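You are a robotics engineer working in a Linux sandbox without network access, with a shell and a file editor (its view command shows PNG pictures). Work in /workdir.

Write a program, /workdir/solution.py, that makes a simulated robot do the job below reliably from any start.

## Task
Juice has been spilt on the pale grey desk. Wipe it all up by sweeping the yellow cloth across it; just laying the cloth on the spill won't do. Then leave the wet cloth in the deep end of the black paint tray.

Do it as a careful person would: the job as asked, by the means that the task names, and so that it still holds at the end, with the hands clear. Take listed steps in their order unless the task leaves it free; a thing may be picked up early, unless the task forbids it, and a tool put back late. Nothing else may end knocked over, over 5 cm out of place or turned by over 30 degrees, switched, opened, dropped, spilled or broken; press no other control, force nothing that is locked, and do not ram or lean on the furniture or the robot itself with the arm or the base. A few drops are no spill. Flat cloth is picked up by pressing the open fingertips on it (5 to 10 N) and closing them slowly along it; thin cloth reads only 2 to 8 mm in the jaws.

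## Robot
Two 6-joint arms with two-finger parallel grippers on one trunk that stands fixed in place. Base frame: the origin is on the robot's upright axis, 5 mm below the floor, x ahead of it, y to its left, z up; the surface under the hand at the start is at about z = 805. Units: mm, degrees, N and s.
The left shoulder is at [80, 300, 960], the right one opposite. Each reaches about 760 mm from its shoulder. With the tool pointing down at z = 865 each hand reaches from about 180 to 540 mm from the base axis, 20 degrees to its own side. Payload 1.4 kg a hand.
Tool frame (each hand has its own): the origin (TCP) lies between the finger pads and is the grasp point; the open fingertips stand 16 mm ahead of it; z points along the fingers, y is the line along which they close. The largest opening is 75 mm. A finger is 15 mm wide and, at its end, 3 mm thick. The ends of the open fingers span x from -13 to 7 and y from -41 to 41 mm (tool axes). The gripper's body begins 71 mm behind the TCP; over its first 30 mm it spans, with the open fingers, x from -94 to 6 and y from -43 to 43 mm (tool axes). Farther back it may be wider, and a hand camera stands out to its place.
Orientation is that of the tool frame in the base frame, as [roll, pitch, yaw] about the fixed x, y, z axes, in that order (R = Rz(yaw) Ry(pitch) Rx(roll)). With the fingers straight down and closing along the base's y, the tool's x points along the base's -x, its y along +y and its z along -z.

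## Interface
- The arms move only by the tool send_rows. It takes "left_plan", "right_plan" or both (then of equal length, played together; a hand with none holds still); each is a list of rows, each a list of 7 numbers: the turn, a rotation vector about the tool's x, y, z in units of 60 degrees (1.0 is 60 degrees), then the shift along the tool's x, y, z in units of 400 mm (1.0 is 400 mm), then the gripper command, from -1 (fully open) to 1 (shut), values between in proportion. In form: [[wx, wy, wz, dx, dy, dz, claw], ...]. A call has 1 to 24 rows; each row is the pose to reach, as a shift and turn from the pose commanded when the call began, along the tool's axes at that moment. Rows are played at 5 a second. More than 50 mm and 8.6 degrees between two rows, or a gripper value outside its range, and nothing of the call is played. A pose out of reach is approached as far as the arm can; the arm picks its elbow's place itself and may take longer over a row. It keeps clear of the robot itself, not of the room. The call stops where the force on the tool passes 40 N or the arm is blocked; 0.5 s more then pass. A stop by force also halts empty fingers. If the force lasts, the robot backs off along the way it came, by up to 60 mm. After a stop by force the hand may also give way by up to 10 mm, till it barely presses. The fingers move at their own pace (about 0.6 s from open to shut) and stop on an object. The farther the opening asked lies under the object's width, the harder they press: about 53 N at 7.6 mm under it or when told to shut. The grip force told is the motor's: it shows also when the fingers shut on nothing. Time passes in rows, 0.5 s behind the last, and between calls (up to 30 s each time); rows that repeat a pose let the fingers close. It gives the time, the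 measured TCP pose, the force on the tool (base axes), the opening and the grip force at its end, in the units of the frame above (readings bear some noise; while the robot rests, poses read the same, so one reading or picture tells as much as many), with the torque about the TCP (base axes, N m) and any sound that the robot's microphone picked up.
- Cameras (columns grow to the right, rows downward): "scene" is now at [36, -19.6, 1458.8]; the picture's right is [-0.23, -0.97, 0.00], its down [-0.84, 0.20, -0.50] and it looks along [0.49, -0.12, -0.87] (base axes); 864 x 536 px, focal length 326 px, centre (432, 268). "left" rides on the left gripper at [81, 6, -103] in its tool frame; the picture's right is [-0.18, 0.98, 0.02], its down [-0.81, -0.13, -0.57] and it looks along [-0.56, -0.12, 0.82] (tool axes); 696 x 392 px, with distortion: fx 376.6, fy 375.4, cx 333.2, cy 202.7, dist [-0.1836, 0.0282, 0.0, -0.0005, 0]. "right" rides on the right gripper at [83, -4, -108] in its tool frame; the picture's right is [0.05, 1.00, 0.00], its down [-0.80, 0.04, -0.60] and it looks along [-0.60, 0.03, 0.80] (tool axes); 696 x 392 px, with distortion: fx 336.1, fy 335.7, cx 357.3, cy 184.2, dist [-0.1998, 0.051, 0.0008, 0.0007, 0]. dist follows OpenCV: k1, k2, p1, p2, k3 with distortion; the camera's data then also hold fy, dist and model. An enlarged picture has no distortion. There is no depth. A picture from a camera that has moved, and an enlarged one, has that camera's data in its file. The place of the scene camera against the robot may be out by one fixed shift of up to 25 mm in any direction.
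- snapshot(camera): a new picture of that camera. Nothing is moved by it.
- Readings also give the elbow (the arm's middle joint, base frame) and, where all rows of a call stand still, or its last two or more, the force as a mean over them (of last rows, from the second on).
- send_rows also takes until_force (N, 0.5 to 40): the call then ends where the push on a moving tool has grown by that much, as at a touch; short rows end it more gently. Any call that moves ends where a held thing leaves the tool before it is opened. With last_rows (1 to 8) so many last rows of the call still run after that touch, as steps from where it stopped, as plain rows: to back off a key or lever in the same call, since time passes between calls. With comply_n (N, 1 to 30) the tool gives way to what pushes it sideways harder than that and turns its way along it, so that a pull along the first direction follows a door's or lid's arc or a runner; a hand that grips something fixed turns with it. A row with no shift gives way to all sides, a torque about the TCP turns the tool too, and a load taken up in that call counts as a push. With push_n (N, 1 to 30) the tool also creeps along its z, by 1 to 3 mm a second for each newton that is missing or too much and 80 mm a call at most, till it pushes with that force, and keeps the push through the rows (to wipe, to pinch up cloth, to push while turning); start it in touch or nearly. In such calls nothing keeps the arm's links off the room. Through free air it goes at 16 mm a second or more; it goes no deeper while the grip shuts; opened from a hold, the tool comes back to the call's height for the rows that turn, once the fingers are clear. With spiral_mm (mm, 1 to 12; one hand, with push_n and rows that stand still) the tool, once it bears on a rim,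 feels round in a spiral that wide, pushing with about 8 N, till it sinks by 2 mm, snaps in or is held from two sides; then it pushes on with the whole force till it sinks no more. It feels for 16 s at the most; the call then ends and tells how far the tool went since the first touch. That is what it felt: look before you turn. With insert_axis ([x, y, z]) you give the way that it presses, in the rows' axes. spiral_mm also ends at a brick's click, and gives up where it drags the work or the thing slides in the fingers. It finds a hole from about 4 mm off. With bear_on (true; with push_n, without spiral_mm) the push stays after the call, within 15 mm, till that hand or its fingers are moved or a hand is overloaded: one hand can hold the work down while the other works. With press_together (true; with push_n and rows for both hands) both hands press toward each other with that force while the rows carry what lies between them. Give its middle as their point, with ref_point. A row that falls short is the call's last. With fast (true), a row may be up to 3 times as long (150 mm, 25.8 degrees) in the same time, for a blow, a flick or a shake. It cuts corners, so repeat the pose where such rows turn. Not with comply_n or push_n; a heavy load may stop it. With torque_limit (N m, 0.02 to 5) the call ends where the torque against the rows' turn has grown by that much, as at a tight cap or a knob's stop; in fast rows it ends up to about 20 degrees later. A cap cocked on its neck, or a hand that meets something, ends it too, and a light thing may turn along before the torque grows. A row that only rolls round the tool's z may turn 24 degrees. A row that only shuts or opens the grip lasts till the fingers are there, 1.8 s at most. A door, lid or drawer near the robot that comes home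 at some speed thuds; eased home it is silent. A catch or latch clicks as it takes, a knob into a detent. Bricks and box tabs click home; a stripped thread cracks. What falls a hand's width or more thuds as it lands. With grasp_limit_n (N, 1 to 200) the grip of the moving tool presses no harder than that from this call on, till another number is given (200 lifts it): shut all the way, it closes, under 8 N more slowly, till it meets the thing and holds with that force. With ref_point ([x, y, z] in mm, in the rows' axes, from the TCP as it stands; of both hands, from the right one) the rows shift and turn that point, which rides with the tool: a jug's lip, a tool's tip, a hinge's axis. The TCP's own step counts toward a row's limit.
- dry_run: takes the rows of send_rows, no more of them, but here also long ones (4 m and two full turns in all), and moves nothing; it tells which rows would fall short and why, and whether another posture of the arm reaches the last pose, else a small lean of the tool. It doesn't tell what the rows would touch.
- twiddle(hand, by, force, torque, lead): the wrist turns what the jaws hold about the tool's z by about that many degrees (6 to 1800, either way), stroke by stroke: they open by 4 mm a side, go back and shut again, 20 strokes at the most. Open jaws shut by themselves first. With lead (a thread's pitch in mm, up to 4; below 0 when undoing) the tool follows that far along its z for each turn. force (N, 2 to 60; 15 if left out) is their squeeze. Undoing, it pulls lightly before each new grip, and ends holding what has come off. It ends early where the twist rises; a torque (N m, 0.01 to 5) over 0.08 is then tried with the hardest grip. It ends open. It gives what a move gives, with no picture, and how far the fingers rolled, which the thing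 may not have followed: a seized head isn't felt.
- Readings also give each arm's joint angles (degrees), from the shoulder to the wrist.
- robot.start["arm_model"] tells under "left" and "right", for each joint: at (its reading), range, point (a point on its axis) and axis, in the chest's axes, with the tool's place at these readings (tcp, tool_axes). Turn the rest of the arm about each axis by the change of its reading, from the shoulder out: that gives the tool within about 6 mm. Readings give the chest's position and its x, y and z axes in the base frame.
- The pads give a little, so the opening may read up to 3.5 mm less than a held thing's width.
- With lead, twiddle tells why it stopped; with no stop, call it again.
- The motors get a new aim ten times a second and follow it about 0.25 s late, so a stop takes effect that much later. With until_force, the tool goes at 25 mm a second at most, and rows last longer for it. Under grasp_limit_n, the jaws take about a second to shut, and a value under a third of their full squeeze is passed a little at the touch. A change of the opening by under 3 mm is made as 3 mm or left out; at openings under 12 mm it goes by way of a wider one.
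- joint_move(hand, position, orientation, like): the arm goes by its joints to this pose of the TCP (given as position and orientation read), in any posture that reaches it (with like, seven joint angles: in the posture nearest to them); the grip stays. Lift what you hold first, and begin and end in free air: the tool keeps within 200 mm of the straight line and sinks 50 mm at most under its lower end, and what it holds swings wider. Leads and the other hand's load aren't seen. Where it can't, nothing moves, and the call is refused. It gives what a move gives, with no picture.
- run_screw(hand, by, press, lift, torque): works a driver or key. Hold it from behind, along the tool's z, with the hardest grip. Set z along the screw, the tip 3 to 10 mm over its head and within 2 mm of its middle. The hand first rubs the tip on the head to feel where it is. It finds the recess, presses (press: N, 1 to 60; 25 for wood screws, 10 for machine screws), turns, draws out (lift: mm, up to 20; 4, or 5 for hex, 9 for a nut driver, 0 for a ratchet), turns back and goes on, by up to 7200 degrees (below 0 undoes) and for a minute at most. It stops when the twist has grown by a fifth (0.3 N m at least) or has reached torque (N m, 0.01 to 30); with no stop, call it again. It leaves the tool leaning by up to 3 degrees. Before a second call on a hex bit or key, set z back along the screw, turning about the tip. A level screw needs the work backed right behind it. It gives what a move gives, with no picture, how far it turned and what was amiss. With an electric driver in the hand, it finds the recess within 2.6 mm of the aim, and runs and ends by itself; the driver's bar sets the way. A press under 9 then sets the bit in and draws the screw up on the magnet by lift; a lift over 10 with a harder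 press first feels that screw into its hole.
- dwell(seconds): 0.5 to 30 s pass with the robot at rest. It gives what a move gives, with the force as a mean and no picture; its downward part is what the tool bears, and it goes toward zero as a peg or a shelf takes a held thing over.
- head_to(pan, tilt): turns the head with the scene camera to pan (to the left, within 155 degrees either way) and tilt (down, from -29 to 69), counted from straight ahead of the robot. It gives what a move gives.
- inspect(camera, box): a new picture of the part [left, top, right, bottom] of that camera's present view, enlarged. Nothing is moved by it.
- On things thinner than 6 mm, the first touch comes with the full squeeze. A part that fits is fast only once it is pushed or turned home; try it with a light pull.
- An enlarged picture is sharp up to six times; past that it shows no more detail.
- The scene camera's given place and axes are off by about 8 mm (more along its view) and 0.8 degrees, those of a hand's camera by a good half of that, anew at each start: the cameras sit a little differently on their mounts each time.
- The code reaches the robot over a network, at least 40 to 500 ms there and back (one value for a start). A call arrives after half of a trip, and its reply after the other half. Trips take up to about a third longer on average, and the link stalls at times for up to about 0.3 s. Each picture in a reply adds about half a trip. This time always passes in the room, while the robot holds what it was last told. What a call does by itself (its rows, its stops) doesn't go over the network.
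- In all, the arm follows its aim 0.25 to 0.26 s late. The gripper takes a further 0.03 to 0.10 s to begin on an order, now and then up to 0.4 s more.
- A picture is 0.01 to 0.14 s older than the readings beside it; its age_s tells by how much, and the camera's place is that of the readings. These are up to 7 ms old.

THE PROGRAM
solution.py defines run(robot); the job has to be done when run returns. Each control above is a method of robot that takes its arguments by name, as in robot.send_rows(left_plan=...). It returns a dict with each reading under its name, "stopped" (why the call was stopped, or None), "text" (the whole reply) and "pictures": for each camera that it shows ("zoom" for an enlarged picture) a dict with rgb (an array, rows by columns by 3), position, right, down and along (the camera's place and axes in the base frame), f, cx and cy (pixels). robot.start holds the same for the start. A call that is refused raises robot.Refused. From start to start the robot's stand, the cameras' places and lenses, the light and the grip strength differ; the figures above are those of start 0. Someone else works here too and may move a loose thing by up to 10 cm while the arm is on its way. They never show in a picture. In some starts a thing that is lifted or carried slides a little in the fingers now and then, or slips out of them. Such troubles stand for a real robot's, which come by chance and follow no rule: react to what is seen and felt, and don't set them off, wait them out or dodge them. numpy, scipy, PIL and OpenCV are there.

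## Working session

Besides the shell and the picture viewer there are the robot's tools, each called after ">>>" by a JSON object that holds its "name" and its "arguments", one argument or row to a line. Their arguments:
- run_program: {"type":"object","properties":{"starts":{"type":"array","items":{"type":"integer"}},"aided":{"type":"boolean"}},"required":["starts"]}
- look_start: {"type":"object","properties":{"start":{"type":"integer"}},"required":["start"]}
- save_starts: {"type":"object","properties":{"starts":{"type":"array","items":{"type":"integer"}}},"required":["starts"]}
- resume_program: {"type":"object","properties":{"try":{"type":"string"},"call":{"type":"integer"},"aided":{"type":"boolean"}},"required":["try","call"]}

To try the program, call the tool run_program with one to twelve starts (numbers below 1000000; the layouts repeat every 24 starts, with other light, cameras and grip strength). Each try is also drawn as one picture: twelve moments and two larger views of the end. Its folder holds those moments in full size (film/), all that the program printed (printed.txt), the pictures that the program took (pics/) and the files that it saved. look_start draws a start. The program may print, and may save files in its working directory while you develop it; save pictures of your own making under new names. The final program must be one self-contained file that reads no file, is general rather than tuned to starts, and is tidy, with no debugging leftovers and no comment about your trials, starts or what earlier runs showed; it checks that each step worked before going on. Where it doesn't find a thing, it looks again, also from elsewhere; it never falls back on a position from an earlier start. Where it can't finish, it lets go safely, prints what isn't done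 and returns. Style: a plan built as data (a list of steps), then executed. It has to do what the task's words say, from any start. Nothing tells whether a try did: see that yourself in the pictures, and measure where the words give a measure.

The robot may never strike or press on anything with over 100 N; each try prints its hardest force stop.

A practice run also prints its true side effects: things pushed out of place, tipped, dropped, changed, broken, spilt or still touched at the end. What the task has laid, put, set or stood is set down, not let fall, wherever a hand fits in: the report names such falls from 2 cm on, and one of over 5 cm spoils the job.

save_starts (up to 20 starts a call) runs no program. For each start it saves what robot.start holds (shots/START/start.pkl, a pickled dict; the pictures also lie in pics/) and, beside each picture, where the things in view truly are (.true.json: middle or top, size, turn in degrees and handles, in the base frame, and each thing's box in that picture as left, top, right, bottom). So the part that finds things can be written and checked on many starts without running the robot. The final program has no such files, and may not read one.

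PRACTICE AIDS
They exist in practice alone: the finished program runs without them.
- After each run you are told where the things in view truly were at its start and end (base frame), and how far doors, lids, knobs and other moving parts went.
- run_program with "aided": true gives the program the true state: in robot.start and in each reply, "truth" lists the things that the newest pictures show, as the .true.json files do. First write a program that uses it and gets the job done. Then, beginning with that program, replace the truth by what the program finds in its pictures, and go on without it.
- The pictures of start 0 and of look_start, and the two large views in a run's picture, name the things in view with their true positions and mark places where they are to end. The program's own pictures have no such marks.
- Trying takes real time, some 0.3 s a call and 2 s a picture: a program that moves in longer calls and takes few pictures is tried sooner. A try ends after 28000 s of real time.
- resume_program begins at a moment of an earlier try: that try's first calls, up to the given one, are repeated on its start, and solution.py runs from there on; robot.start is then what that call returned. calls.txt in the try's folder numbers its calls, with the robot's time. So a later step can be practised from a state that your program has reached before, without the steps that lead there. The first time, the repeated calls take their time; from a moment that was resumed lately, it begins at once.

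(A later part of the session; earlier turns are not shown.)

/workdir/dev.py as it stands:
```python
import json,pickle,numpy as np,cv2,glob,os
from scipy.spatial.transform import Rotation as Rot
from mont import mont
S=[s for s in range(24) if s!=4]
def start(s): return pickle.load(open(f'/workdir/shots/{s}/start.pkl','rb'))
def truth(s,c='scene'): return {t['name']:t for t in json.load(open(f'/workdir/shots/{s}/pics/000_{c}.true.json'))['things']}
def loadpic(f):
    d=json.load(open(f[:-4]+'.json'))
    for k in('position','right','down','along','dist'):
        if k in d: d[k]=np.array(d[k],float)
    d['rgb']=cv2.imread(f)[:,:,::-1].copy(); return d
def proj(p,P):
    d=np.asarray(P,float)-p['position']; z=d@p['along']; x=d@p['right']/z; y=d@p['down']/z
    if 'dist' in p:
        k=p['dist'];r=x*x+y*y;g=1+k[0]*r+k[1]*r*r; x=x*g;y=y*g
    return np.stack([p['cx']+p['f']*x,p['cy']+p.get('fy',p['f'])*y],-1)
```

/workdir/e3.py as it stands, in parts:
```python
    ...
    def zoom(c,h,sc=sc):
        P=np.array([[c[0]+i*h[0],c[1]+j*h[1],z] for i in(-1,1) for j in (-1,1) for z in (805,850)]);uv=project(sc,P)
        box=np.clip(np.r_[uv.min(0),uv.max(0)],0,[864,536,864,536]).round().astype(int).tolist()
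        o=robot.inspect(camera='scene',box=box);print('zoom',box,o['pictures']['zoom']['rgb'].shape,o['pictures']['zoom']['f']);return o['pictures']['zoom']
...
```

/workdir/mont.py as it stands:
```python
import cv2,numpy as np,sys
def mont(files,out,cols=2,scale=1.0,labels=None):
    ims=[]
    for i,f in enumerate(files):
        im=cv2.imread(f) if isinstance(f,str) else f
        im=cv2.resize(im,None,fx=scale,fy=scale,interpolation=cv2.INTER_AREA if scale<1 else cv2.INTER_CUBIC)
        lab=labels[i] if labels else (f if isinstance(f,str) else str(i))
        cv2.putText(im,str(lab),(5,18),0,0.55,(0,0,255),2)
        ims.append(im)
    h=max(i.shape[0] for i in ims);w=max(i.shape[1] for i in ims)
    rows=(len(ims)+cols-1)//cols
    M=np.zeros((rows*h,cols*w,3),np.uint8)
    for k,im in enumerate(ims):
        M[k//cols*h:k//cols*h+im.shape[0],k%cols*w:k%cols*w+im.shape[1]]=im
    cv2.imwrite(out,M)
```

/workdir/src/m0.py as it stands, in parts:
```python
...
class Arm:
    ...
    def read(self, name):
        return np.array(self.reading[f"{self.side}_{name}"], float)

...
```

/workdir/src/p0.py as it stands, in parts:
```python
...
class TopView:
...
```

>>> {"name": "run_program", "arguments": {
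  "starts": [0,2,3,6,7,9,12,13,16,17,19,21],
  "aided": true
}}

```text
start 0: the program ran to its end; ended at 16 s after 12 calls; force stops 0; side effects: none; picture: runs/006_start0/film.png
truly, at the start (base frame, mm): yellow cleaning cloth middle [368.0, 292.0, 819.0], its own corners [[443.0, 232.0, 809.0], [422.0, 304.0, 809.0], [273.0, 350.0, 806.0], [396.0, 337.0, 829.0]], 42% lying open; paint tray middle [482.0, -188.0, 837.0], turned -84.0 degrees; drinking glass middle [539.0, 361.0, 850.0], turned 70.0 degrees; crumpled sandwich wrapper middle [636.0, 139.0, 827.0]; green flask middle [700.0, 283.0, 918.0], turned 80.0 degrees; lime middle [689.0, 420.0, 825.0], turned 98.0 degrees; filler jar middle [591.0, 562.0, 899.0], turned 126.0 degrees; flask stopper middle [700.0, 283.0, 1036.0], turned 80.0 degrees; crumpled snack packet middle [633.0, 10.0, 833.0]; green lunch bag middle [755.0, -136.0, 895.0]; black tool pouch middle [78.0, -532.0, 819.0]; tape measure middle [790.0, 405.0, 823.0], turned 68.0 degrees
truly, at the end (base frame, mm): yellow cleaning cloth middle [368.0, 292.0, 819.0], its own corners [[443.0, 232.0, 809.0], [422.0, 304.0, 809.0], [273.0, 350.0, 806.0], [396.0, 337.0, 829.0]], 42% lying open; paint tray middle [482.0, -188.0, 837.0], turned -84.0 degrees; crumpled sandwich wrapper middle [636.0, 139.0, 827.0]; crumpled snack packet middle [633.0, 10.0, 833.0]; drinking glass middle [539.0, 361.0, 850.0], turned 70.0 degrees; black tool pouch middle [78.0, -532.0, 819.0]; green flask middle [700.0, 283.0, 918.0], turned 80.0 degrees; flask stopper middle [700.0, 283.0, 1036.0], turned 80.0 degrees; plastic cup middle [812.0, 112.0, 851.0], turned 131.0 degrees; green lunch bag middle [755.0, -136.0, 895.0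]; glove box middle [243.0, -829.0, 760.0], turned 169.0 degrees
true desk 805.0
right 9 t 2.4 aim [ 280. -530. 1040.  -46.   10.] err [1.4 1.6 3.6] rot [ 0.2 -0.8 -0.2] F [-2.8  4.  -3.2] w 75.0 None {} []
left 8 t 4.7 aim [ 300.  470. 1030.   35.   10.] err [ 0.   0.3 -3.6] rot [-0.2  0.8 -0.2] F [-0.9 -0.5 -2.5] w 75.0 None {} []
zoom [179, 182, 527, 361] (536, 864, 3) 808.5
zoom [416, 182, 737, 371] (536, 864, 3) 876.5
spill 510.0185185185185 126.06231231231232 5328.0
left 14 t 10.4 aim [425. 106. 850. -28.   5.] err [2.4 0.6 6.8] rot [-0.1 -1.  -0.3] F [0.2 0.9 1.1] w 75.0 None {} []
hover [427.4 106.7 856.8] [179.9   6.  152.3]
zoom [343, 238, 421, 309] (536, 864, 3) 2458.5
left 1 t 11.9 aim [425. 106. 850. -28.   5.] err [0.8 1.8 3.4] rot [-0.  -0.3 -0.1] F [-2.2  1.3 -0.4] w 0.0 None {} []
shut [425.8 107.9 853.4] [-180.     5.3  152.1]
zoom [343, 238, 421, 309] (536, 864, 3) 2458.5
left 11 t 15.1 aim [425. 106. 850. -28.   5.] err [  2.4   0.7 -27.4] rot [-0.  -0.5 -0.1] F [-0.7  0.4  1.9] w 0.0 None {'push_n': 5, 'insert_axis': [0.08715574274765815, 3.469446951953614e-18, 0.9961946980917454]} []
touch [427.4 106.8 822.6] [-180.     5.5  152.1]
left 3 t 16.4 aim [425. 106. 900. -28.   5.] err [ -0.3   2.9 -40.8] rot [0.  0.8 0. ] F [ 5.  -3.  -1.3] w 0.0 None {} []

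start 2: the program ran to its end; ended at 19 s after 12 calls; force stops 0; side effects: none; picture: runs/006_start2/film.png
truly, at the start (base frame, mm): yellow cleaning cloth middle [349.0, 209.0, 811.0], its own corners [[381.0, 187.0, 802.0], [403.0, 304.0, 804.0], [246.0, 269.0, 809.0], [392.0, 231.0, 820.0]], 47% lying open; paint tray middle [386.0, -320.0, 831.0], turned -90.0 degrees; drinking glass middle [546.0, 274.0, 845.0], turned 82.0 degrees; filler jar middle [566.0, 415.0, 894.0], turned 120.0 degrees; filler jar lid middle [566.0, 415.0, 977.0], turned 120.0 degrees; crumpled snack packet middle [555.0, -137.0, 828.0]; lime middle [650.0, 265.0, 820.0], turned 92.0 degrees; green lunch bag middle [662.0, -295.0, 890.0]; green flask middle [660.0, 151.0, 913.0], turned 104.0 degrees; masking tape roll middle [618.0, 533.0, 823.0], turned 90.0 degrees; flask stopper middle [660.0, 151.0, 1031.0], turned 104.0 degrees; crumpled sandwich wrapper middle [570.0, -9.0, 822.0]; tape measure middle [755.0, 255.0, 835.0], turned 87.0 degrees; plastic cup middle [659.0, -29.0, 846.0], turned 53.0 degrees; green carrier bag middle [780.0, 457.0, 850.0]; sports bottle cap middle [766.0, 456.0, 973.0], turned 90.0 degrees
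truly, at the end (base frame, mm): yellow cleaning cloth middle [349.0, 209.0, 811.0], its own corners [[381.0, 187.0, 802.0], [403.0, 304.0, 804.0], [246.0, 269.0, 809.0], [392.0, 231.0, 820.0]], 47% lying open; paint tray middle [386.0, -320.0, 831.0], turned -90.0 degrees; crumpled sandwich wrapper middle [570.0, -9.0, 822.0]; crumpled snack packet middle [555.0, -137.0, 828.0]; plastic cup middle [659.0, -29.0, 846.0], turned 53.0 degrees; drinking glass middle [546.0, 274.0, 845.0], turned 82.0 degrees; green flask middle [660.0, 151.0, 913.0], turned 104.0 degrees; flask stopper middle [660.0, 151.0, 1031.0], turned 104.0 degrees; lime middle [650.0, 265.0, 820.0], turned 92.0 degrees; black tool pouch middle [-50.0, -623.0, 814.0]; green lunch bag middle [662.0, -295.0, 890.0]
true desk 800.0
right 9 t 2.5 aim [ 280. -530. 1040.  -46.   10.] err [ 2.2  0.9 -1.3] rot [ 0.4 -0.4 -0.2] F [-4.4  3.7 -4.1] w 75.0 None {} []
left 8 t 5.0 aim [ 300.  470. 1030.   35.   10.] err [ 0.8 -1.6 -4.3] rot [-0.4  0.8 -0.2] F [4.3 2.3 2.3] w 75.0 None {} []
zoom [167, 178, 531, 366] (536, 864, 3) 810.8
zoom [415, 178, 752, 376] (536, 864, 3) 875.7
spill 429.1119671289162 21.32999486389317 5192.0
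left 16 t 11.9 aim [344.   1. 850. -46.   5.] err [ 2.6 -0.6  5.1] rot [-0.2 -1.  -0.3] F [-0.2 -1.1  1.5] w 75.0 None {} []
hover [3.467e+02 7.000e-01 8.551e+02] [179.8   6.  133.9]
zoom [388, 268, 474, 348] (536, 864, 3) 2288.6
left 1 t 14.2 aim [344.   1. 850. -46.   5.] err [ 1.8 -0.6  3.2] rot [-0.2 -0.8 -0. ] F [-1.3  0.9  1.1] w 0.0 None {} []
shut [3.459e+02 7.000e-01 8.532e+02] [179.8   5.8 133.6]
zoom [388, 268, 474, 348] (536, 864, 3) 2288.6
left 11 t 17.7 aim [344.   1. 850. -46.   5.] err [  1.8  -0.8 -29. ] rot [-0.2 -0.9 -0. ] F [-0.1  0.1  2.4] w 0.0 None {'push_n': 5, 'insert_axis': [0.0871557427476582, 0.0, 0.9961946980917458]} []
touch [3.459e+02 5.000e-01 8.210e+02] [179.8   5.9 133.6]
left 3 t 19.2 aim [344.   1. 900. -46.   5.] err [ -1.4   3.1 -40.9] rot [-0.2  0.7 -0. ] F [ 0.6 -0.4 -1.7] w 0.0 None {} []

start 3: the program ran to its end; ended at 16 s after 12 calls; force stops 0; side effects: none; picture: runs/006_start3/film.png
truly, at the start (base frame, mm): yellow cleaning cloth middle [407.0, 306.0, 814.0], its own corners [[465.0, 254.0, 798.0], [399.0, 305.0, 798.0], [293.0, 350.0, 807.0], [436.0, 362.0, 816.0]], 39% lying open; paint tray middle [470.0, -200.0, 830.0], turned -84.0 degrees; drinking glass middle [515.0, 341.0, 840.0], turned 139.0 degrees; crumpled sandwich wrapper middle [621.0, 129.0, 818.0]; filler jar middle [573.0, 551.0, 889.0], turned 126.0 degrees; lime middle [673.0, 410.0, 815.0], turned 98.0 degrees; green flask middle [741.0, 224.0, 908.0], turned 68.0 degrees; plastic cup middle [715.0, 99.0, 841.0], turned 124.0 degrees; flask stopper middle [741.0, 224.0, 1026.0], turned 68.0 degrees; crumpled snack packet middle [620.0, 0.0, 824.0]; green lunch bag middle [742.0, -146.0, 886.0]; black tool pouch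 middle [69.0, -546.0, 810.0]; masking tape roll middle [612.0, 673.0, 818.0], turned 96.0 degrees; tape measure middle [820.0, 399.0, 830.0], turned 86.0 degrees
truly, at the end (base frame, mm): 
true desk 795.0
right 9 t 2.4 aim [ 280. -530. 1040.  -46.   10.] err [ 0.7  1.6 -0.2] rot [ 0.3 -0.1 -0.1] F [-4.9  4.2 -4.9] w 75.0 None {} []
left 8 t 4.7 aim [ 300.  470. 1030.   35.   10.] err [-0.5  0.8 -4.6] rot [-0.3  0.8  0.2] F [-2.2 -2.9 -4.4] w 75.0 None {} []
zoom [139, 169, 542, 376] (536, 864, 3) 809.7
zoom [414, 169, 787, 388] (536, 864, 3) 874.8
spill 477.3371716444764 125.13805925392826 5558.0
left 14 t 10.1 aim [392. 105. 850. -30.   5.] err [ 1.6 -1.3  5. ] rot [-0.2 -0.8 -0.3] F [-0.4 -0.2  1.9] w 75.0 None {} []
hover [393.9 103.8 855. ] [179.8   5.8 149.9]
zoom [327, 247, 420, 332] (536, 864, 3) 2381.5
left 1 t 11.6 aim [392. 105. 850. -30.   5.] err [ 0.6 -0.5  1.7] rot [-0.2 -0.5 -0.1] F [ 0.5 -1.1  1. ] w 0.0 None {} []
shut [392.9 104.6 851.7] [179.8   5.5 149.7]
zoom [327, 247, 420, 332] (536, 864, 3) 2381.5
left 11 t 14.8 aim [392. 105. 850. -30.   5.] err [  1.4  -0.8 -28.6] rot [-0.2 -0.9 -0.1] F [-1.9  0.6  1.6] w 0.0 None {'push_n': 5, 'insert_axis': [0.08715574274765818, -3.469446951953614e-18, 0.9961946980917454]} []
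touch [393.7 104.3 821.4] [179.8   5.9 149.7]
left 3 t 16.0 aim [392. 105. 900. -30.   5.] err [ -2.4   2.6 -40.5] rot [-0.2  0.8 -0.2] F [-3.2  1.  -2.3] w 0.0 None {} []

start 6: the program ran to its end; ended at 22 s after 12 calls; force stops 0; side effects: none; picture: runs/006_start6/film.png
truly, at the start (base frame, mm): yellow cleaning cloth middle [353.0, 255.0, 825.0], its own corners [[370.0, 292.0, 811.0], [308.0, 351.0, 811.0], [308.0, 293.0, 850.0], [454.0, 204.0, 817.0]], 38% lying open; paint tray middle [353.0, -322.0, 839.0], turned -96.0 degrees; drinking glass middle [545.0, 216.0, 853.0], turned 99.0 degrees; crumpled snack packet middle [541.0, -160.0, 837.0]; filler jar middle [607.0, 389.0, 902.0], turned 114.0 degrees; green lunch bag middle [631.0, -327.0, 899.0]; filler jar lid middle [607.0, 389.0, 986.0], turned 114.0 degrees; lime middle [676.0, 231.0, 828.0], turned 87.0 degrees; crumpled sandwich wrapper middle [568.0, -34.0, 831.0]; plastic cup middle [671.0, -130.0, 854.0], turned 130.0 degrees; green flask middle [653.0, 74.0, 921.0], turned 31.0 degrees; masking tape roll middle [670.0, 501.0, 831.0], turned 84.0 degrees; flask stopper middle [653.0, 74.0, 1039.0], turned 31.0 degrees; crumpled tissue middle [779.0, -258.0, 824.0]; tape measure middle [773.0, 191.0, 826.0], turned -130.0 degrees; green carrier bag middle [824.0, 409.0, 859.0]
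truly, at the end (base frame, mm): yellow cleaning cloth middle [353.0, 255.0, 825.0], its own corners [[370.0, 292.0, 811.0], [308.0, 351.0, 811.0], [308.0, 293.0, 850.0], [454.0, 204.0, 817.0]], 38% lying open; paint tray middle [353.0, -322.0, 839.0], turned -96.0 degrees; crumpled snack packet middle [541.0, -160.0, 837.0]; crumpled sandwich wrapper middle [568.0, -34.0, 831.0]; plastic cup middle [671.0, -130.0, 854.0], turned 130.0 degrees; green flask middle [653.0, 74.0, 921.0], turned 31.0 degrees; drinking glass middle [545.0, 216.0, 853.0], turned 99.0 degrees; flask stopper middle [653.0, 74.0, 1039.0], turned 31.0 degrees; green lunch bag middle [631.0, -327.0, 899.0]; lime middle [676.0, 231.0, 828.0], turned 87.0 degrees
true desk 808.0
right 9 t 2.6 aim [ 280. -530. 1040.  -46.   10.] err [-1.7  1.8 -0.8] rot [ 0.3 -0.2 -0.1] F [-5.2  5.4 -6.2] w 74.9 None {} []
left 8 t 5.2 aim [ 300.  470. 1030.   35.   10.] err [ 1.   2.6 -3.5] rot [-0.3  0.7 -0.1] F [-3.6 -2.6 -4.1] w 74.9 None {} []
zoom [162, 178, 533, 369] (536, 864, 3) 808.2
zoom [415, 178, 757, 379] (536, 864, 3) 876.8
spill 434.5172369601435 -44.11354607202358 5202.0
left 23 t 14.3 aim [350. -64. 850. -52.   5.] err [2.4 0.4 2.9] rot [-0.1 -0.3 -0.3] F [-0.7  0.3  1. ] w 74.9 None {} []
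hover [351.9 -63.7 852.9] [179.9   5.3 128.8]
zoom [423, 267, 510, 348] (536, 864, 3) 2296.5
left 1 t 16.5 aim [350. -64. 850. -52.   5.] err [2.4 0.7 2.6] rot [-0.  -0.3 -0.2] F [-3.4  4.6 -0.1] w 0.0 None {} []
shut [351.9 -63.4 852.6] [-180.     5.3  128.7]
zoom [423, 267, 510, 348] (536, 864, 3) 2296.5
left 11 t 20.3 aim [350. -64. 850. -52.   5.] err [  3.1  -1.1 -24.4] rot [-0.  -0.5 -0.2] F [ 2.  -2.8  4.4] w 0.0 None {'push_n': 5, 'insert_axis': [0.0871557427476582, 6.938893903907228e-18, 0.9961946980917458]} []
touch [352.6 -65.2 825.6] [-180.     5.5  128.7]
left 3 t 21.8 aim [350. -64. 900. -52.   5.] err [  2.4  -0.8 -39.8] rot [-0.  -0.  -0.3] F [ 4.6 -5.3 -0.6] w 0.0 None {} []

start 7: the program ran to its end; ended at 20 s after 12 calls; force stops 0; side effects: none; picture: runs/006_start7/film.png
truly, at the start (base frame, mm): yellow cleaning cloth middle [533.0, 252.0, 817.0], its own corners [[504.0, 173.0, 801.0], [558.0, 188.0, 807.0], [482.0, 264.0, 801.0], [595.0, 294.0, 804.0]], 35% lying open; paint tray middle [486.0, -226.0, 829.0], turned -92.0 degrees; drinking glass middle [684.0, 264.0, 843.0], turned 124.0 degrees; filler jar middle [698.0, 501.0, 892.0], turned 118.0 degrees; crumpled sandwich wrapper middle [684.0, 77.0, 821.0]; crumpled snack packet middle [663.0, -50.0, 827.0]; filler jar lid middle [698.0, 501.0, 976.0], turned 118.0 degrees; green lunch bag middle [763.0, -212.0, 889.0]; lime middle [776.0, 347.0, 818.0], turned 90.0 degrees; green flask middle [796.0, 184.0, 911.0], turned 116.0 degrees; black tool pouch middle [38.0, -510.0, 812.0]; flask stopper middle [796.0, 184.0, 1029.0], turned 116.0 degrees
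truly, at the end (base frame, mm): yellow cleaning cloth middle [533.0, 252.0, 817.0], its own corners [[504.0, 173.0, 801.0], [558.0, 188.0, 807.0], [482.0, 264.0, 801.0], [595.0, 294.0, 804.0]], 35% lying open; paint tray middle [486.0, -226.0, 829.0], turned -92.0 degrees; crumpled sandwich wrapper middle [684.0, 77.0, 821.0]; crumpled snack packet middle [663.0, -50.0, 827.0]; drinking glass middle [684.0, 264.0, 843.0], turned 124.0 degrees; black tool pouch middle [38.0, -510.0, 812.0]; green flask middle [796.0, 184.0, 911.0], turned 116.0 degrees; plastic cup middle [833.0, 4.0, 844.0], turned 110.0 degrees; flask stopper middle [796.0, 184.0, 1029.0], turned 116.0 degrees; green lunch bag middle [763.0, -212.0, 889.0]; lime middle [776.0, 347.0, 818.0], turned 90.0 degrees
true desk 798.0
right 9 t 2.5 aim [ 280. -530. 1040.  -46.   10.] err [-1.6 -0.6 -1.7] rot [ 0.4 -0.2  0. ] F [-4.6  4.8 -4.8] w 75.0 None {} []
left 8 t 5.0 aim [ 300.  470. 1030.   35.   10.] err [ 1.9 -2.1 -1.9] rot [-0.3  0.3  0. ] F [ 1.2  1.4 -0.2] w 75.0 None {} []
zoom [136, 167, 543, 377] (536, 864, 3) 810.0
zoom [413, 168, 790, 389] (536, 864, 3) 874.5
spill 540.0183727034121 86.81722739203053 5588.0
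left 18 t 12.4 aim [455.  67. 850. -31.   5.] err [-0.5 -0.1  4.8] rot [-0.2 -0.3 -0.2] F [-5.6  2.9  0.3] w 75.0 None {} []
hover [454.5  66.7 854.8] [179.8   5.3 149.6]
zoom [352, 221, 440, 302] (536, 864, 3) 2524.9
left 1 t 14.4 aim [455.  67. 850. -31.   5.] err [-0.4 -0.1  5.1] rot [-0.  -0.4 -0.2] F [-6.4  3.6 -0.5] w 0.0 None {} []
shut [454.6  66.7 855.1] [-180.     5.4  149.6]
zoom [352, 221, 440, 302] (536, 864, 3) 2524.9
left 11 t 17.9 aim [455.  67. 850. -31.   5.] err [  1.2  -1.2 -24.6] rot [-0.1 -0.7 -0.2] F [-0.8  0.9  0.8] w 0.0 None {'push_n': 5, 'insert_axis': [0.08715574274765818, 3.469446951953614e-18, 0.9961946980917457]} []
touch [456.2  65.6 825.4] [179.9   5.7 149.6]
left 3 t 19.4 aim [455.  67. 900. -31.   5.] err [ -0.1   0.1 -40.6] rot [-0.1  0.9 -0.2] F [ 8.6 -5.6  0.4] w 0.0 None {} []

start 9: the program ran to its end; ended at 18 s after 12 calls; force stops 0; side effects: none; picture: runs/006_start9/film.png
truly, at the start (base frame, mm): yellow cleaning cloth middle [514.0, 236.0, 822.0], its own corners [[571.0, 142.0, 808.0], [558.0, 329.0, 808.0], [454.0, 223.0, 808.0], [552.0, 288.0, 830.0]], 41% lying open; paint tray middle [459.0, -255.0, 836.0], turned -91.0 degrees; drinking glass middle [656.0, 299.0, 850.0], turned 72.0 degrees; filler jar middle [659.0, 476.0, 899.0], turned 119.0 degrees; filler jar lid middle [659.0, 476.0, 983.0], turned 119.0 degrees; crumpled snack packet middle [632.0, -72.0, 834.0]; lime middle [739.0, 323.0, 825.0], turned 91.0 degrees; green lunch bag middle [735.0, -236.0, 896.0]; crumpled sandwich wrapper middle [651.0, 51.0, 828.0]; green flask middle [754.0, 182.0, 918.0], turned 33.0 degrees; flask stopper middle [754.0, 182.0, 1036.0], turned 33.0 degrees; masking tape roll middle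 [713.0, 592.0, 828.0], turned 89.0 degrees; plastic cup middle [746.0, -23.0, 851.0], turned 73.0 degrees
truly, at the end (base frame, mm): yellow cleaning cloth middle [514.0, 236.0, 822.0], its own corners [[571.0, 142.0, 808.0], [558.0, 329.0, 808.0], [454.0, 223.0, 808.0], [552.0, 288.0, 830.0]], 41% lying open; paint tray middle [459.0, -255.0, 836.0], turned -91.0 degrees; crumpled snack packet middle [632.0, -72.0, 834.0]; crumpled sandwich wrapper middle [651.0, 51.0, 828.0]; plastic cup middle [746.0, -23.0, 851.0], turned 73.0 degrees; black tool pouch middle [16.0, -546.0, 819.0]; drinking glass middle [656.0, 299.0, 850.0], turned 72.0 degrees; green flask middle [754.0, 182.0, 918.0], turned 33.0 degrees; flask stopper middle [754.0, 182.0, 1036.0], turned 33.0 degrees; green lunch bag middle [735.0, -236.0, 896.0]; glove box middle [176.0, -816.0, 760.0], turned 141.0 degrees; lime middle [739.0, 323.0, 825.0], turned 91.0 degrees
true desk 805.0
right 9 t 2.5 aim [ 280. -530. 1040.  -46.   10.] err [-0.6  0.9 -0.5] rot [ 0.2 -0.1  0. ] F [ 0.9  1.4 -0.4] w 75.0 None {} []
left 8 t 4.8 aim [ 300.  470. 1030.   35.   10.] err [-0.7  0.4 -4.2] rot [-0.3  1.  -0.1] F [-2.  -2.1 -3.3] w 75.0 None {} []
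zoom [154, 175, 536, 372] (536, 864, 3) 809.5
zoom [414, 175, 767, 382] (536, 864, 3) 876.0
spill 522.1288023418607 37.24322260404735 5238.0
left 20 t 11.7 aim [437.  17. 850. -37.   5.] err [-0.  -0.7  5.8] rot [-0.  -0.5 -0.1] F [-6.7  5.2 -0.2] w 75.0 None {} []
hover [437.1  16.5 855.8] [-180.     6.5  143.2]
zoom [381, 232, 464, 308] (536, 864, 3) 2524.2
left 1 t 13.7 aim [437.  17. 850. -37.   5.] err [ 1.  -1.6  5.3] rot [-0.  -0.7 -0.1] F [-0.2 -0.2  2. ] w 0.0 None {} []
shut [438.1  15.6 855.3] [-180.     6.7  143.2]
zoom [381, 232, 464, 308] (536, 864, 3) 2524.2
left 11 t 16.8 aim [437.  17. 850. -37.   5.] err [  1.4  -1.7 -25.1] rot [-0.  -0.9 -0.1] F [-1.   0.   2.7] w 0.0 None {'push_n': 5, 'insert_axis': [0.10452846326765347, 2.2203140051804154e-18, 0.9945218953682734]} []
touch [438.5  15.5 824.9] [180.    6.9 143.2]
left 3 t 18.1 aim [437.  17. 900. -37.   5.] err [ -0.6   0.1 -40.7] rot [-0.   0.4 -0.1] F [-0.2 -0.4 -1.2] w 0.0 None {} []

start 12: the program ran to its end; ended at 17 s after 12 calls; force stops 0; side effects: none; picture: runs/006_start12/film.png
truly, at the start (base frame, mm): yellow cleaning cloth middle [465.0, 244.0, 821.0], its own corners [[560.0, 198.0, 818.0], [483.0, 242.0, 807.0], [363.0, 291.0, 813.0], [493.0, 297.0, 823.0]], 35% lying open; paint tray middle [487.0, -199.0, 839.0], turned -86.0 degrees; drinking glass middle [587.0, 288.0, 850.0], turned 126.0 degrees; crumpled sandwich wrapper middle [650.0, 124.0, 827.0]; filler jar middle [618.0, 547.0, 899.0], turned 124.0 degrees; lime middle [712.0, 402.0, 825.0], turned 96.0 degrees; filler jar lid middle [618.0, 547.0, 982.0], turned 124.0 degrees; green flask middle [756.0, 233.0, 918.0], turned 146.0 degrees; crumpled snack packet middle [644.0,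 -5.0, 833.0]; green lunch bag middle [761.0, -155.0, 896.0]; flask stopper middle [756.0, 233.0, 1036.0], turned 146.0 degrees; black tool pouch middle [73.0, -530.0, 819.0]
truly, at the end (base frame, mm): yellow cleaning cloth middle [465.0, 244.0, 821.0], its own corners [[560.0, 198.0, 818.0], [483.0, 242.0, 807.0], [363.0, 291.0, 813.0], [493.0, 297.0, 823.0]], 35% lying open; paint tray middle [487.0, -199.0, 839.0], turned -86.0 degrees; crumpled sandwich wrapper middle [650.0, 124.0, 827.0]; crumpled snack packet middle [644.0, -5.0, 833.0]; drinking glass middle [587.0, 288.0, 850.0], turned 126.0 degrees; black tool pouch middle [73.0, -530.0, 819.0]; green flask middle [756.0, 233.0, 918.0], turned 146.0 degrees; plastic cup middle [816.0, 70.0, 851.0], turned 147.0 degrees; glove box middle [241.0, -836.0, 845.0], turned -117.0 degrees; flask stopper middle [756.0, 233.0, 1036.0], turned 146.0 degrees; green lunch bag middle [761.0, -155.0, 896.0]
true desk 805.0
right 9 t 2.4 aim [ 280. -530. 1040.  -46.   10.] err [-1.4  2.   1.4] rot [-0.  -0.6  0.3] F [-1.7  2.9 -1.1] w 75.0 None {} []
left 8 t 4.9 aim [ 300.  470. 1030.   35.   10.] err [-1.3 -0.3 -3.8] rot [-0.4  0.9 -0.4] F [3.  3.6 1.6] w 75.0 None {} []
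zoom [92, 153, 560, 394] (536, 864, 3) 810.0
zoom [410, 153, 843, 407] (536, 864, 3) 875.4
spill 539.3543959294758 108.15311797420424 5634.0
left 18 t 11.1 aim [454.  88. 850. -28.   5.] err [ 1.9 -2.   7.7] rot [-0.  -0.9 -0.3] F [ 0.1 -0.6  1.8] w 75.0 None {} []
hover [456.3  86.2 857.7] [-180.     5.9  152.1]
zoom [326, 215, 428, 307] (536, 864, 3) 2556.1
left 1 t 12.5 aim [454.  88. 850. -28.   5.] err [ 1.5 -1.5  4.4] rot [ 0.2 -0.6 -0.3] F [ 0.7 -0.7  1.6] w 0.0 None {} []
shut [455.9  86.7 854.4] [-179.8    5.6  152.1]
zoom [326, 215, 428, 307] (536, 864, 3) 2556.1
left 11 t 15.6 aim [454.  88. 850. -28.   5.] err [  1.7  -2.3 -25.9] rot [ 0.1 -0.8 -0.2] F [ 0.6 -0.8  1.5] w 0.0 None {'push_n': 5, 'insert_axis': [0.08715574274765818, 0.0, 0.9961946980917455]} []
touch [456.1  85.9 824.1] [-179.9    5.8  152. ]
left 3 t 16.8 aim [454.  88. 900. -28.   5.] err [ -2.5   0.3 -44.2] rot [ 0.1  1.2 -0.2] F [-0.8 -0.3 -2.8] w 0.0 None {} []

start 13: the program ran to its end; ended at 16 s after 12 calls; force stops 0; side effects: none; picture: runs/006_start13/film.png
truly, at the start (base frame, mm): yellow cleaning cloth middle [440.0, 250.0, 822.0], its own corners [[532.0, 195.0, 812.0], [398.0, 284.0, 812.0], [320.0, 221.0, 817.0], [446.0, 319.0, 817.0]], 46% lying open; paint tray middle [421.0, -273.0, 840.0], turned -92.0 degrees; drinking glass middle [585.0, 218.0, 855.0], turned 93.0 degrees; filler jar middle [625.0, 456.0, 904.0], turned 118.0 degrees; crumpled snack packet middle [597.0, -96.0, 838.0]; filler jar lid middle [625.0, 456.0, 987.0], turned 118.0 degrees; green lunch bag middle [698.0, -257.0, 900.0]; lime middle [704.0, 303.0, 830.0], turned 91.0 degrees; crumpled sandwich wrapper middle [615.0, 31.0, 832.0]; green flask middle [740.0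, 144.0, 923.0], turned 39.0 degrees; masking tape roll middle [680.0, 572.0, 833.0], turned 88.0 degrees; flask stopper middle [740.0, 144.0, 1041.0], turned 39.0 degrees; tape measure middle [810.0, 278.0, 828.0], turned 110.0 degrees
truly, at the end (base frame, mm): yellow cleaning cloth middle [440.0, 250.0, 822.0], its own corners [[532.0, 195.0, 812.0], [398.0, 284.0, 812.0], [320.0, 221.0, 817.0], [446.0, 319.0, 817.0]], 46% lying open; paint tray middle [421.0, -273.0, 840.0], turned -92.0 degrees; crumpled snack packet middle [597.0, -96.0, 838.0]; crumpled sandwich wrapper middle [615.0, 31.0, 832.0]; drinking glass middle [585.0, 218.0, 855.0], turned 93.0 degrees; plastic cup middle [772.0, -39.0, 856.0], turned 95.0 degrees; green flask middle [740.0, 144.0, 923.0], turned 39.0 degrees; black tool pouch middle [-23.0, -563.0, 824.0]; green lunch bag middle [698.0, -257.0, 900.0]; flask stopper middle [740.0, 144.0, 1041.0], turned 39.0 degrees; glove box middle [120.0, -800.0, 765.0], turned 149.0 degrees; lime middle [704.0, 303.0, 830.0], turned 91.0 degrees
true desk 810.0
right 9 t 2.4 aim [ 280. -530. 1040.  -46.   10.] err [ 0.  -0.2  0.7] rot [ 0.3 -0.1 -0.1] F [-5.2  5.6 -5.2] w 75.0 None {} []
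left 8 t 4.6 aim [ 300.  470. 1030.   35.   10.] err [-2.2  0.3 -4.8] rot [-0.1  0.9 -0.3] F [ 3.2  0.3 -0.7] w 75.0 None {} []
zoom [170, 180, 530, 365] (536, 864, 3) 811.0
zoom [415, 180, 749, 376] (536, 864, 3) 874.1
spill 492.750150802268 9.514778622270478 5526.0
left 21 t 11.0 aim [408. -10. 850. -42.   5.] err [-1.6 -1.3  8.8] rot [-0.2 -0.8  0. ] F [-2.4  1.4  1.3] w 75.0 None {} []
hover [406.2 -11.8 858.8] [179.8   5.8 138.2]
zoom [397, 244, 478, 319] (536, 864, 3) 2414.9
left 1 t 12.3 aim [408. -10. 850. -42.   5.] err [-2.3 -0.4  1.6] rot [-0.1 -0.2  0.1] F [ 1.1 -3.   0.6] w 0.0 None {} []
shut [405.5 -10.9 851.6] [179.9   5.2 138.1]
zoom [397, 244, 478, 319] (536, 864, 3) 2414.9
left 11 t 15.2 aim [408. -10. 850. -42.   5.] err [ -0.9  -2.5 -21. ] rot [ 0. -1.  0.] F [ 0.6 -0.5  4. ] w 0.0 None {'push_n': 5, 'insert_axis': [0.08715574274765818, -3.469446951953614e-18, 0.9961946980917457]} []
touch [406.9 -13.  829. ] [180.    6.  138.2]
left 3 t 16.4 aim [408. -10. 900. -42.   5.] err [ -1.3  -1.2 -36.2] rot [-0.1  0.3  0. ] F [ 4.6 -4.2  0.8] w 0.0 None {} []

start 16: the program ran to its end; ended at 16 s after 12 calls; force stops 0; side effects: none; picture: runs/006_start16/film.png
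truly, at the start (base frame, mm): yellow cleaning cloth middle [432.0, 284.0, 818.0], its own corners [[438.0, 183.0, 811.0], [452.0, 278.0, 801.0], [388.0, 266.0, 801.0], [463.0, 354.0, 801.0]], 31% lying open; paint tray middle [452.0, -240.0, 830.0], turned -94.0 degrees; drinking glass middle [633.0, 254.0, 844.0], turned 51.0 degrees; filler jar middle [681.0, 482.0, 893.0], turned 116.0 degrees; crumpled snack packet middle [634.0, -69.0, 827.0]; green lunch bag middle [730.0, -233.0, 889.0]; filler jar lid middle [681.0, 482.0, 976.0], turned 116.0 degrees; green flask middle [748.0, 239.0, 912.0], turned 131.0 degrees; crumpled sandwich wrapper middle [657.0, 58.0, 821.0]; lime middle [755.0, 326.0, 819.0], turned 89.0 degrees; flask stopper middle [748.0, 239.0, 1030.0], turned 131.0 degrees
truly, at the end (base frame, mm): yellow cleaning cloth middle [432.0, 284.0, 818.0], its own corners [[438.0, 183.0, 811.0], [452.0, 278.0, 801.0], [388.0, 266.0, 801.0], [463.0, 354.0, 801.0]], 31% lying open; paint tray middle [452.0, -240.0, 830.0], turned -94.0 degrees; crumpled sandwich wrapper middle [657.0, 58.0, 821.0]; crumpled snack packet middle [634.0, -69.0, 827.0]; drinking glass middle [633.0, 254.0, 844.0], turned 51.0 degrees; black tool pouch middle [-2.0, -514.0, 813.0]; green flask middle [748.0, 239.0, 912.0], turned 131.0 degrees; plastic cup middle [824.0, 20.0, 845.0], turned 108.0 degrees; flask stopper middle [748.0, 239.0, 1030.0], turned 131.0 degrees; green lunch bag middle [730.0, -233.0, 889.0]; lime middle [755.0, 326.0, 819.0], turned 89.0 degrees; glove box middle [105.0, -809.0, 754.0], turned 175.0 degrees
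true desk 799.0
right 9 t 2.5 aim [ 280. -530. 1040.  -46.   10.] err [0.  1.4 0.9] rot [ 0.2 -0.4 -0.4] F [-0.1 -0.3 -1.2] w 74.9 None {} []
left 8 t 4.7 aim [ 300.  470. 1030.   35.   10.] err [ 0.2  1.  -4.9] rot [-0.2  0.8  0.1] F [-2.4 -1.7 -4.3] w 74.9 None {} []
zoom [178, 182, 527, 362] (536, 864, 3) 810.9
zoom [416, 181, 738, 371] (536, 864, 3) 878.9
spill 501.4822432469491 64.61291649526943 4862.0
left 16 t 10.2 aim [416.  45. 850. -36.   5.] err [ 2.4 -0.2  6.7] rot [-0.3 -0.9 -0.3] F [-5.1  3.2  0.7] w 74.9 None {} []
hover [418.9  44.4 856.7] [179.7   5.9 144.7]
zoom [371, 241, 449, 313] (536, 864, 3) 2438.3
left 1 t 11.6 aim [416.  45. 850. -36.   5.] err [ 1.2 -0.5  3.9] rot [-0.2 -0.5 -0.1] F [-1.4 -0.1  1.7] w 0.0 None {} []
shut [417.7  44.1 853.9] [179.8   5.5 144.5]
zoom [371, 241, 449, 313] (536, 864, 3) 2438.3
left 11 t 14.6 aim [416.  45. 850. -36.   5.] err [  2.3  -1.3 -27.9] rot [-0.2 -0.8 -0.1] F [0.3 0.5 1.5] w 0.0 None {'push_n': 5, 'insert_axis': [0.08715574274765818, -3.469446951953614e-18, 0.9961946980917455]} []
touch [418.8  43.3 822.1] [179.8   5.8 144.5]
left 3 t 15.8 aim [416.  45. 900. -36.   5.] err [ -1.7   1.4 -43.8] rot [-0.2  1.  -0.1] F [ 0.8 -0.1 -2.3] w 0.0 None {} []

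start 17: the program ran to its end; ended at 17 s after 12 calls; force stops 0; side effects: none; picture: runs/006_start17/film.png
truly, at the start (base frame, mm): yellow cleaning cloth middle [437.0, 344.0, 814.0], its own corners [[493.0, 247.0, 800.0], [457.0, 396.0, 800.0], [384.0, 329.0, 801.0], [469.0, 405.0, 816.0]], 36% lying open; paint tray middle [468.0, -174.0, 830.0], turned -86.0 degrees; drinking glass middle [644.0, 348.0, 842.0], turned 115.0 degrees; crumpled sandwich wrapper middle [630.0, 149.0, 820.0]; lime middle [690.0, 428.0, 817.0], turned 96.0 degrees; filler jar middle [596.0, 572.0, 891.0], turned 124.0 degrees; green flask middle [730.0, 278.0, 910.0], turned 126.0 degrees; filler jar lid middle [596.0, 572.0, 974.0], turned 124.0 degrees; flask stopper middle [730.0, 278.0, 1028.0], turned 126.0 degrees; crumpled snack packet middle [624.0, 20.0, 825.0]; green lunch bag middle [742.0, -129.0, 888.0]; black tool pouch middle [55.0, -507.0, 811.0]
truly, at the end (base frame, mm): yellow cleaning cloth middle [437.0, 344.0, 814.0], its own corners [[493.0, 247.0, 800.0], [457.0, 396.0, 800.0], [384.0, 329.0, 801.0], [469.0, 405.0, 816.0]], 36% lying open; paint tray middle [468.0, -174.0, 830.0], turned -86.0 degrees; crumpled sandwich wrapper middle [630.0, 149.0, 820.0]; crumpled snack packet middle [624.0, 20.0, 825.0]; black tool pouch middle [55.0, -507.0, 811.0]; drinking glass middle [644.0, 348.0, 842.0], turned 115.0 degrees; glove box middle [243.0, -763.0, 752.0], turned 88.0 degrees; green flask middle [730.0, 278.0, 910.0], turned 126.0 degrees; flask stopper middle [730.0, 278.0, 1028.0], turned 126.0 degrees; plastic cup middle [802.0, 92.0, 843.0], turned 139.0 degrees; green lunch bag middle [742.0, -129.0, 888.0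]
true desk 797.0
right 9 t 2.5 aim [ 280. -530. 1040.  -46.   10.] err [ 0.1  2.3 -0.5] rot [ 0.1 -0.2 -0.4] F [-3.9  3.3 -3.9] w 74.9 None {} []
left 8 t 4.8 aim [ 300.  470. 1030.   35.   10.] err [-1.3  0.4 -4.8] rot [-0.2  1.   0. ] F [ 1.6  0.  -2.1] w 74.9 None {} []
zoom [172, 180, 529, 364] (536, 864, 3) 810.6
zoom [415, 180, 746, 374] (536, 864, 3) 874.3
spill 462.7169681309216 141.38397932816537 3870.0
left 14 t 10.7 aim [378. 121. 850. -29.   5.] err [1.6 0.2 5.5] rot [-0.  -0.8 -0.3] F [-0.5 -0.1  1.3] w 74.9 None {} []
hover [379.3 121.6 855.5] [-180.     5.8  151. ]
zoom [329, 255, 414, 331] (536, 864, 3) 2362.2
left 1 t 12.4 aim [378. 121. 850. -29.   5.] err [1.  0.5 4. ] rot [-0.  -0.7 -0.2] F [0.5 0.1 0.6] w 0.0 None {} []
shut [378.7 121.9 854. ] [180.    5.7 150.9]
zoom [329, 255, 414, 331] (536, 864, 3) 2362.2
left 11 t 15.7 aim [378. 121. 850. -29.   5.] err [  1.3   0.2 -29.3] rot [-0.  -0.8 -0.2] F [-0.7  0.1  1.9] w 0.0 None {'push_n': 5, 'insert_axis': [0.08715574274765817, 0.0, 0.9961946980917455]} []
touch [379.  121.6 820.7] [180.    5.8 150.9]
left 3 t 17.0 aim [378. 121. 900. -29.   5.] err [ -2.    1.5 -39.4] rot [-0.   0.5 -0.1] F [ 1.9 -0.5 -2.6] w 0.0 None {} []

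start 19: the program ran to its end; ended at 17 s after 12 calls; force stops 0; side effects: none; picture: runs/006_start19/film.png
truly, at the start (base frame, mm): yellow cleaning cloth middle [394.0, 208.0, 817.0], its own corners [[444.0, 109.0, 809.0], [413.0, 204.0, 801.0], [314.0, 165.0, 793.0], [417.0, 281.0, 801.0]], 37% lying open; paint tray middle [438.0, -254.0, 830.0], turned -92.0 degrees; drinking glass middle [644.0, 230.0, 843.0], turned 106.0 degrees; filler jar middle [648.0, 474.0, 892.0], turned 118.0 degrees; crumpled snack packet middle [615.0, -78.0, 826.0]; green lunch bag middle [715.0, -239.0, 889.0]; lime middle [726.0, 320.0, 818.0], turned 90.0 degrees; crumpled sandwich wrapper middle [635.0, 49.0, 821.0]; green flask middle [754.0, 212.0, 911.0], turned 74.0 degrees; flask stopper middle [754.0, 212.0, 1029.0], turned 74.0 degrees; masking tape roll middle [704.0, 589.0, 821.0], turned 88.0 degrees; plastic cup middle [725.0, -27.0, 844.0], turned 59.0 degrees
truly, at the end (base frame, mm): yellow cleaning cloth middle [394.0, 208.0, 817.0], its own corners [[444.0, 109.0, 809.0], [413.0, 204.0, 801.0], [314.0, 165.0, 793.0], [417.0, 281.0, 801.0]], 37% lying open; paint tray middle [438.0, -254.0, 830.0], turned -92.0 degrees; crumpled sandwich wrapper middle [635.0, 49.0, 821.0]; crumpled snack packet middle [615.0, -78.0, 826.0]; drinking glass middle [644.0, 230.0, 843.0], turned 106.0 degrees; plastic cup middle [725.0, -27.0, 844.0], turned 59.0 degrees; black tool pouch middle [-8.0, -539.0, 812.0]; green flask middle [754.0, 212.0, 911.0], turned 74.0 degrees; green lunch bag middle [715.0, -239.0, 889.0]; flask stopper middle [754.0, 212.0, 1029.0], turned 74.0 degrees; glove box middle [214.0, -832.0, 753.0], turned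 104.0 degrees
true desk 798.0
right 9 t 2.4 aim [ 280. -530. 1040.  -46.   10.] err [-0.7 -0.1 -0.2] rot [ 0.4 -0.3  0.3] F [-4.   4.4 -5. ] w 75.0 None {} []
left 8 t 4.7 aim [ 300.  470. 1030.   35.   10.] err [-0.1  3.4 -4.1] rot [-0.2  1.   0.1] F [ 0.  -1.1 -2.7] w 75.0 None {} []
zoom [164, 177, 532, 367] (536, 864, 3) 810.7
zoom [415, 177, 755, 377] (536, 864, 3) 877.4
spill 511.1726775956284 51.63032786885246 4880.0
left 19 t 11.3 aim [426.  32. 850. -36.   5.] err [ 2.1 -0.2  4.9] rot [-0.1 -0.5 -0.3] F [-0.2  0.2  1.1] w 75.0 None {} []
hover [428.3  31.4 854.9] [179.9   5.5 144.1]
zoom [375, 236, 456, 311] (536, 864, 3) 2467.6
left 1 t 12.8 aim [426.  32. 850. -36.   5.] err [0.6 0.4 0.8] rot [-0.1 -0.2 -0.1] F [-0.5  1.3  0.4] w 0.0 None {} []
shut [426.8  32.  850.8] [179.9   5.2 143.9]
zoom [375, 236, 456, 311] (536, 864, 3) 2467.6
left 11 t 16.0 aim [426.  32. 850. -36.   5.] err [  2.1  -1.  -27.7] rot [-0.1 -0.8 -0.1] F [-2.2  1.5  1.7] w 0.0 None {'push_n': 5, 'insert_axis': [0.0871557427476582, 0.0, 0.9961946980917458]} []
touch [428.3  30.6 822.3] [179.9   5.8 143.9]
left 3 t 17.3 aim [426.  32. 900. -36.   5.] err [ -1.3   1.9 -44. ] rot [-0.1  1.3 -0.2] F [ 8.8 -6.6 -1.2] w 0.0 None {} []

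start 21: the program ran to its end; ended at 19 s after 12 calls; force stops 0; side effects: none; picture: runs/006_start21/film.png
truly, at the start (base frame, mm): yellow cleaning cloth middle [449.0, 228.0, 819.0], its own corners [[493.0, 164.0, 803.0], [441.0, 229.0, 802.0], [348.0, 297.0, 811.0], [490.0, 276.0, 821.0]], 39% lying open; paint tray middle [447.0, -381.0, 832.0], turned -129.0 degrees; drinking glass middle [577.0, 189.0, 845.0], turned 120.0 degrees; crumpled snack packet middle [587.0, -118.0, 828.0]; filler jar middle [666.0, 429.0, 894.0], turned 113.0 degrees; filler jar lid middle [666.0, 429.0, 977.0], turned 113.0 degrees; green lunch bag middle [728.0, -334.0, 891.0]; lime middle [731.0, 269.0, 820.0], turned 85.0 degrees; crumpled sandwich wrapper middle [618.0, 7.0, 822.0]; masking tape roll middle [732.0, 539.0, 823.0], turned 83.0 degrees; tape measure middle [819.0, 239.0, 841.0], turned 142.0 degrees; green flask middle [794.0, 125.0, 913.0], turned 55.0 degrees; crumpled tissue middle [823.0, -222.0, 816.0]; plastic cup middle [729.0, 11.0, 846.0], turned 136.0 degrees
truly, at the end (base frame, mm): yellow cleaning cloth middle [449.0, 228.0, 819.0], its own corners [[493.0, 164.0, 803.0], [441.0, 229.0, 802.0], [348.0, 297.0, 811.0], [490.0, 276.0, 821.0]], 39% lying open; paint tray middle [447.0, -381.0, 832.0], turned -129.0 degrees; crumpled sandwich wrapper middle [618.0, 7.0, 822.0]; crumpled snack packet middle [587.0, -118.0, 828.0]; drinking glass middle [577.0, 189.0, 845.0], turned 120.0 degrees; plastic cup middle [729.0, 11.0, 846.0], turned 136.0 degrees; green flask middle [794.0, 125.0, 913.0], turned 55.0 degrees; black tool pouch middle [-72.0, -526.0, 814.0]; lime middle [731.0, 269.0, 820.0], turned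 85.0 degrees; tall water bottle middle [507.0, -869.0, 894.0], turned 168.0 degrees; flask stopper middle [794.0, 125.0, 1031.0], turned 55.0 degrees
true desk 800.0
right 9 t 2.5 aim [ 280. -530. 1040.  -46.   10.] err [-2.   1.3 -0.6] rot [ 0.1 -0.  -0.2] F [-3.6  4.6 -4.8] w 75.1 None {} []
left 8 t 4.8 aim [ 300.  470. 1030.   35.   10.] err [ 2.  -1.2 -4.6] rot [-0.4  0.8  0. ] F [-2.  -3.3 -5.2] w 75.1 None {} []
zoom [130, 167, 545, 380] (536, 864, 3) 809.5
zoom [413, 167, 797, 392] (536, 864, 3) 874.9
spill 485.7509005264616 29.297312274868382 4812.0
left 21 t 12.2 aim [401.   9. 850. -40.   5.] err [ 2.3 -2.3  7.7] rot [-0.1 -1.1 -0.3] F [ 0.7 -0.2  2.5] w 75.1 None {} []
hover [403.1   7.  857.7] [179.9   6.1 139.8]
zoom [380, 243, 473, 330] (536, 864, 3) 2395.5
left 1 t 14.0 aim [401.   9. 850. -40.   5.] err [ 1.  -1.4  4.8] rot [-0.  -0.8 -0.2] F [-0.1 -0.1  1. ] w 0.0 None {} []
shut [401.8   7.9 854.8] [-180.     5.8  139.7]
zoom [380, 243, 473, 330] (536, 864, 3) 2395.5
left 11 t 17.2 aim [401.   9. 850. -40.   5.] err [  1.5  -2.5 -26.3] rot [-0.  -0.9 -0.2] F [0.  0.1 0.2] w 0.0 None {'push_n': 5, 'insert_axis': [0.08715574274765817, -3.469446951953614e-18, 0.9961946980917454]} []
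touch [402.3   6.8 823.7] [180.    5.9 139.7]
left 3 t 18.6 aim [401.   9. 900. -40.   5.] err [ -1.6   1.2 -43.1] rot [-0.   1.1 -0.2] F [ 0.4  0.8 -2.1] w 0.0 None {} []
```

```bash
cd /workdir; cat >> dev.py <<'E'
import re
D=[0,2,3,6,7,9,12,13,16,17,19,21]
def data(s):
    r=f'/workdir/runs/006_start{s}';F=sorted(glob.glob(r+'/pics/*zoom.png'))
    d=dict(zip(('desk','tray','open','shut'),map(loadpic,F)))
    for l in open(r+'/printed.txt'):
        k=l.split()[0] if l.split() else ''
        if k in('hover','shut','touch'): d['p_'+k]=np.array([float(x) for x in re.findall(r'-?\d+\.?\d*(?:e[-+]\d+)?',l)])
    return d
def show(v,g=190): return np.ascontiguousarray(np.clip(v.rgb[...,::-1]*g,0,255).astype(np.uint8))
def px(v,p): return tuple((((v.corner-np.asarray(p)[:2])/v.cell)[::-1]).round().astype(int).tolist())
E
python3 - <<'E'
from dev import *
exec(open('src/p0.py').read())
ims=[]
for s in D:
    d=data(s);p=d['p_shut'];R=Rot.from_euler('xyz',p[3:],degrees=True).as_matrix();tip=p[:3]+R@[0,0,16]
    a=TopView(d['open'],tip,70,tip[2],0.5);b=TopView(d['shut'],tip,70,tip[2],0.5)
    m=ndimage.binary_opening((b.light<0.55)&(a.light>0.7),iterations=2)
    for v in(a,b):
        im=show(v);cv2.circle(im,px(v,tip),3,(0,0,255),-1)
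        if v is b: im[m,1]=150
        ims.append(im)
mont(ims,'view/a.png',6,0.9,np.repeat(D,2).tolist())
E
```

```text
(no output)
```

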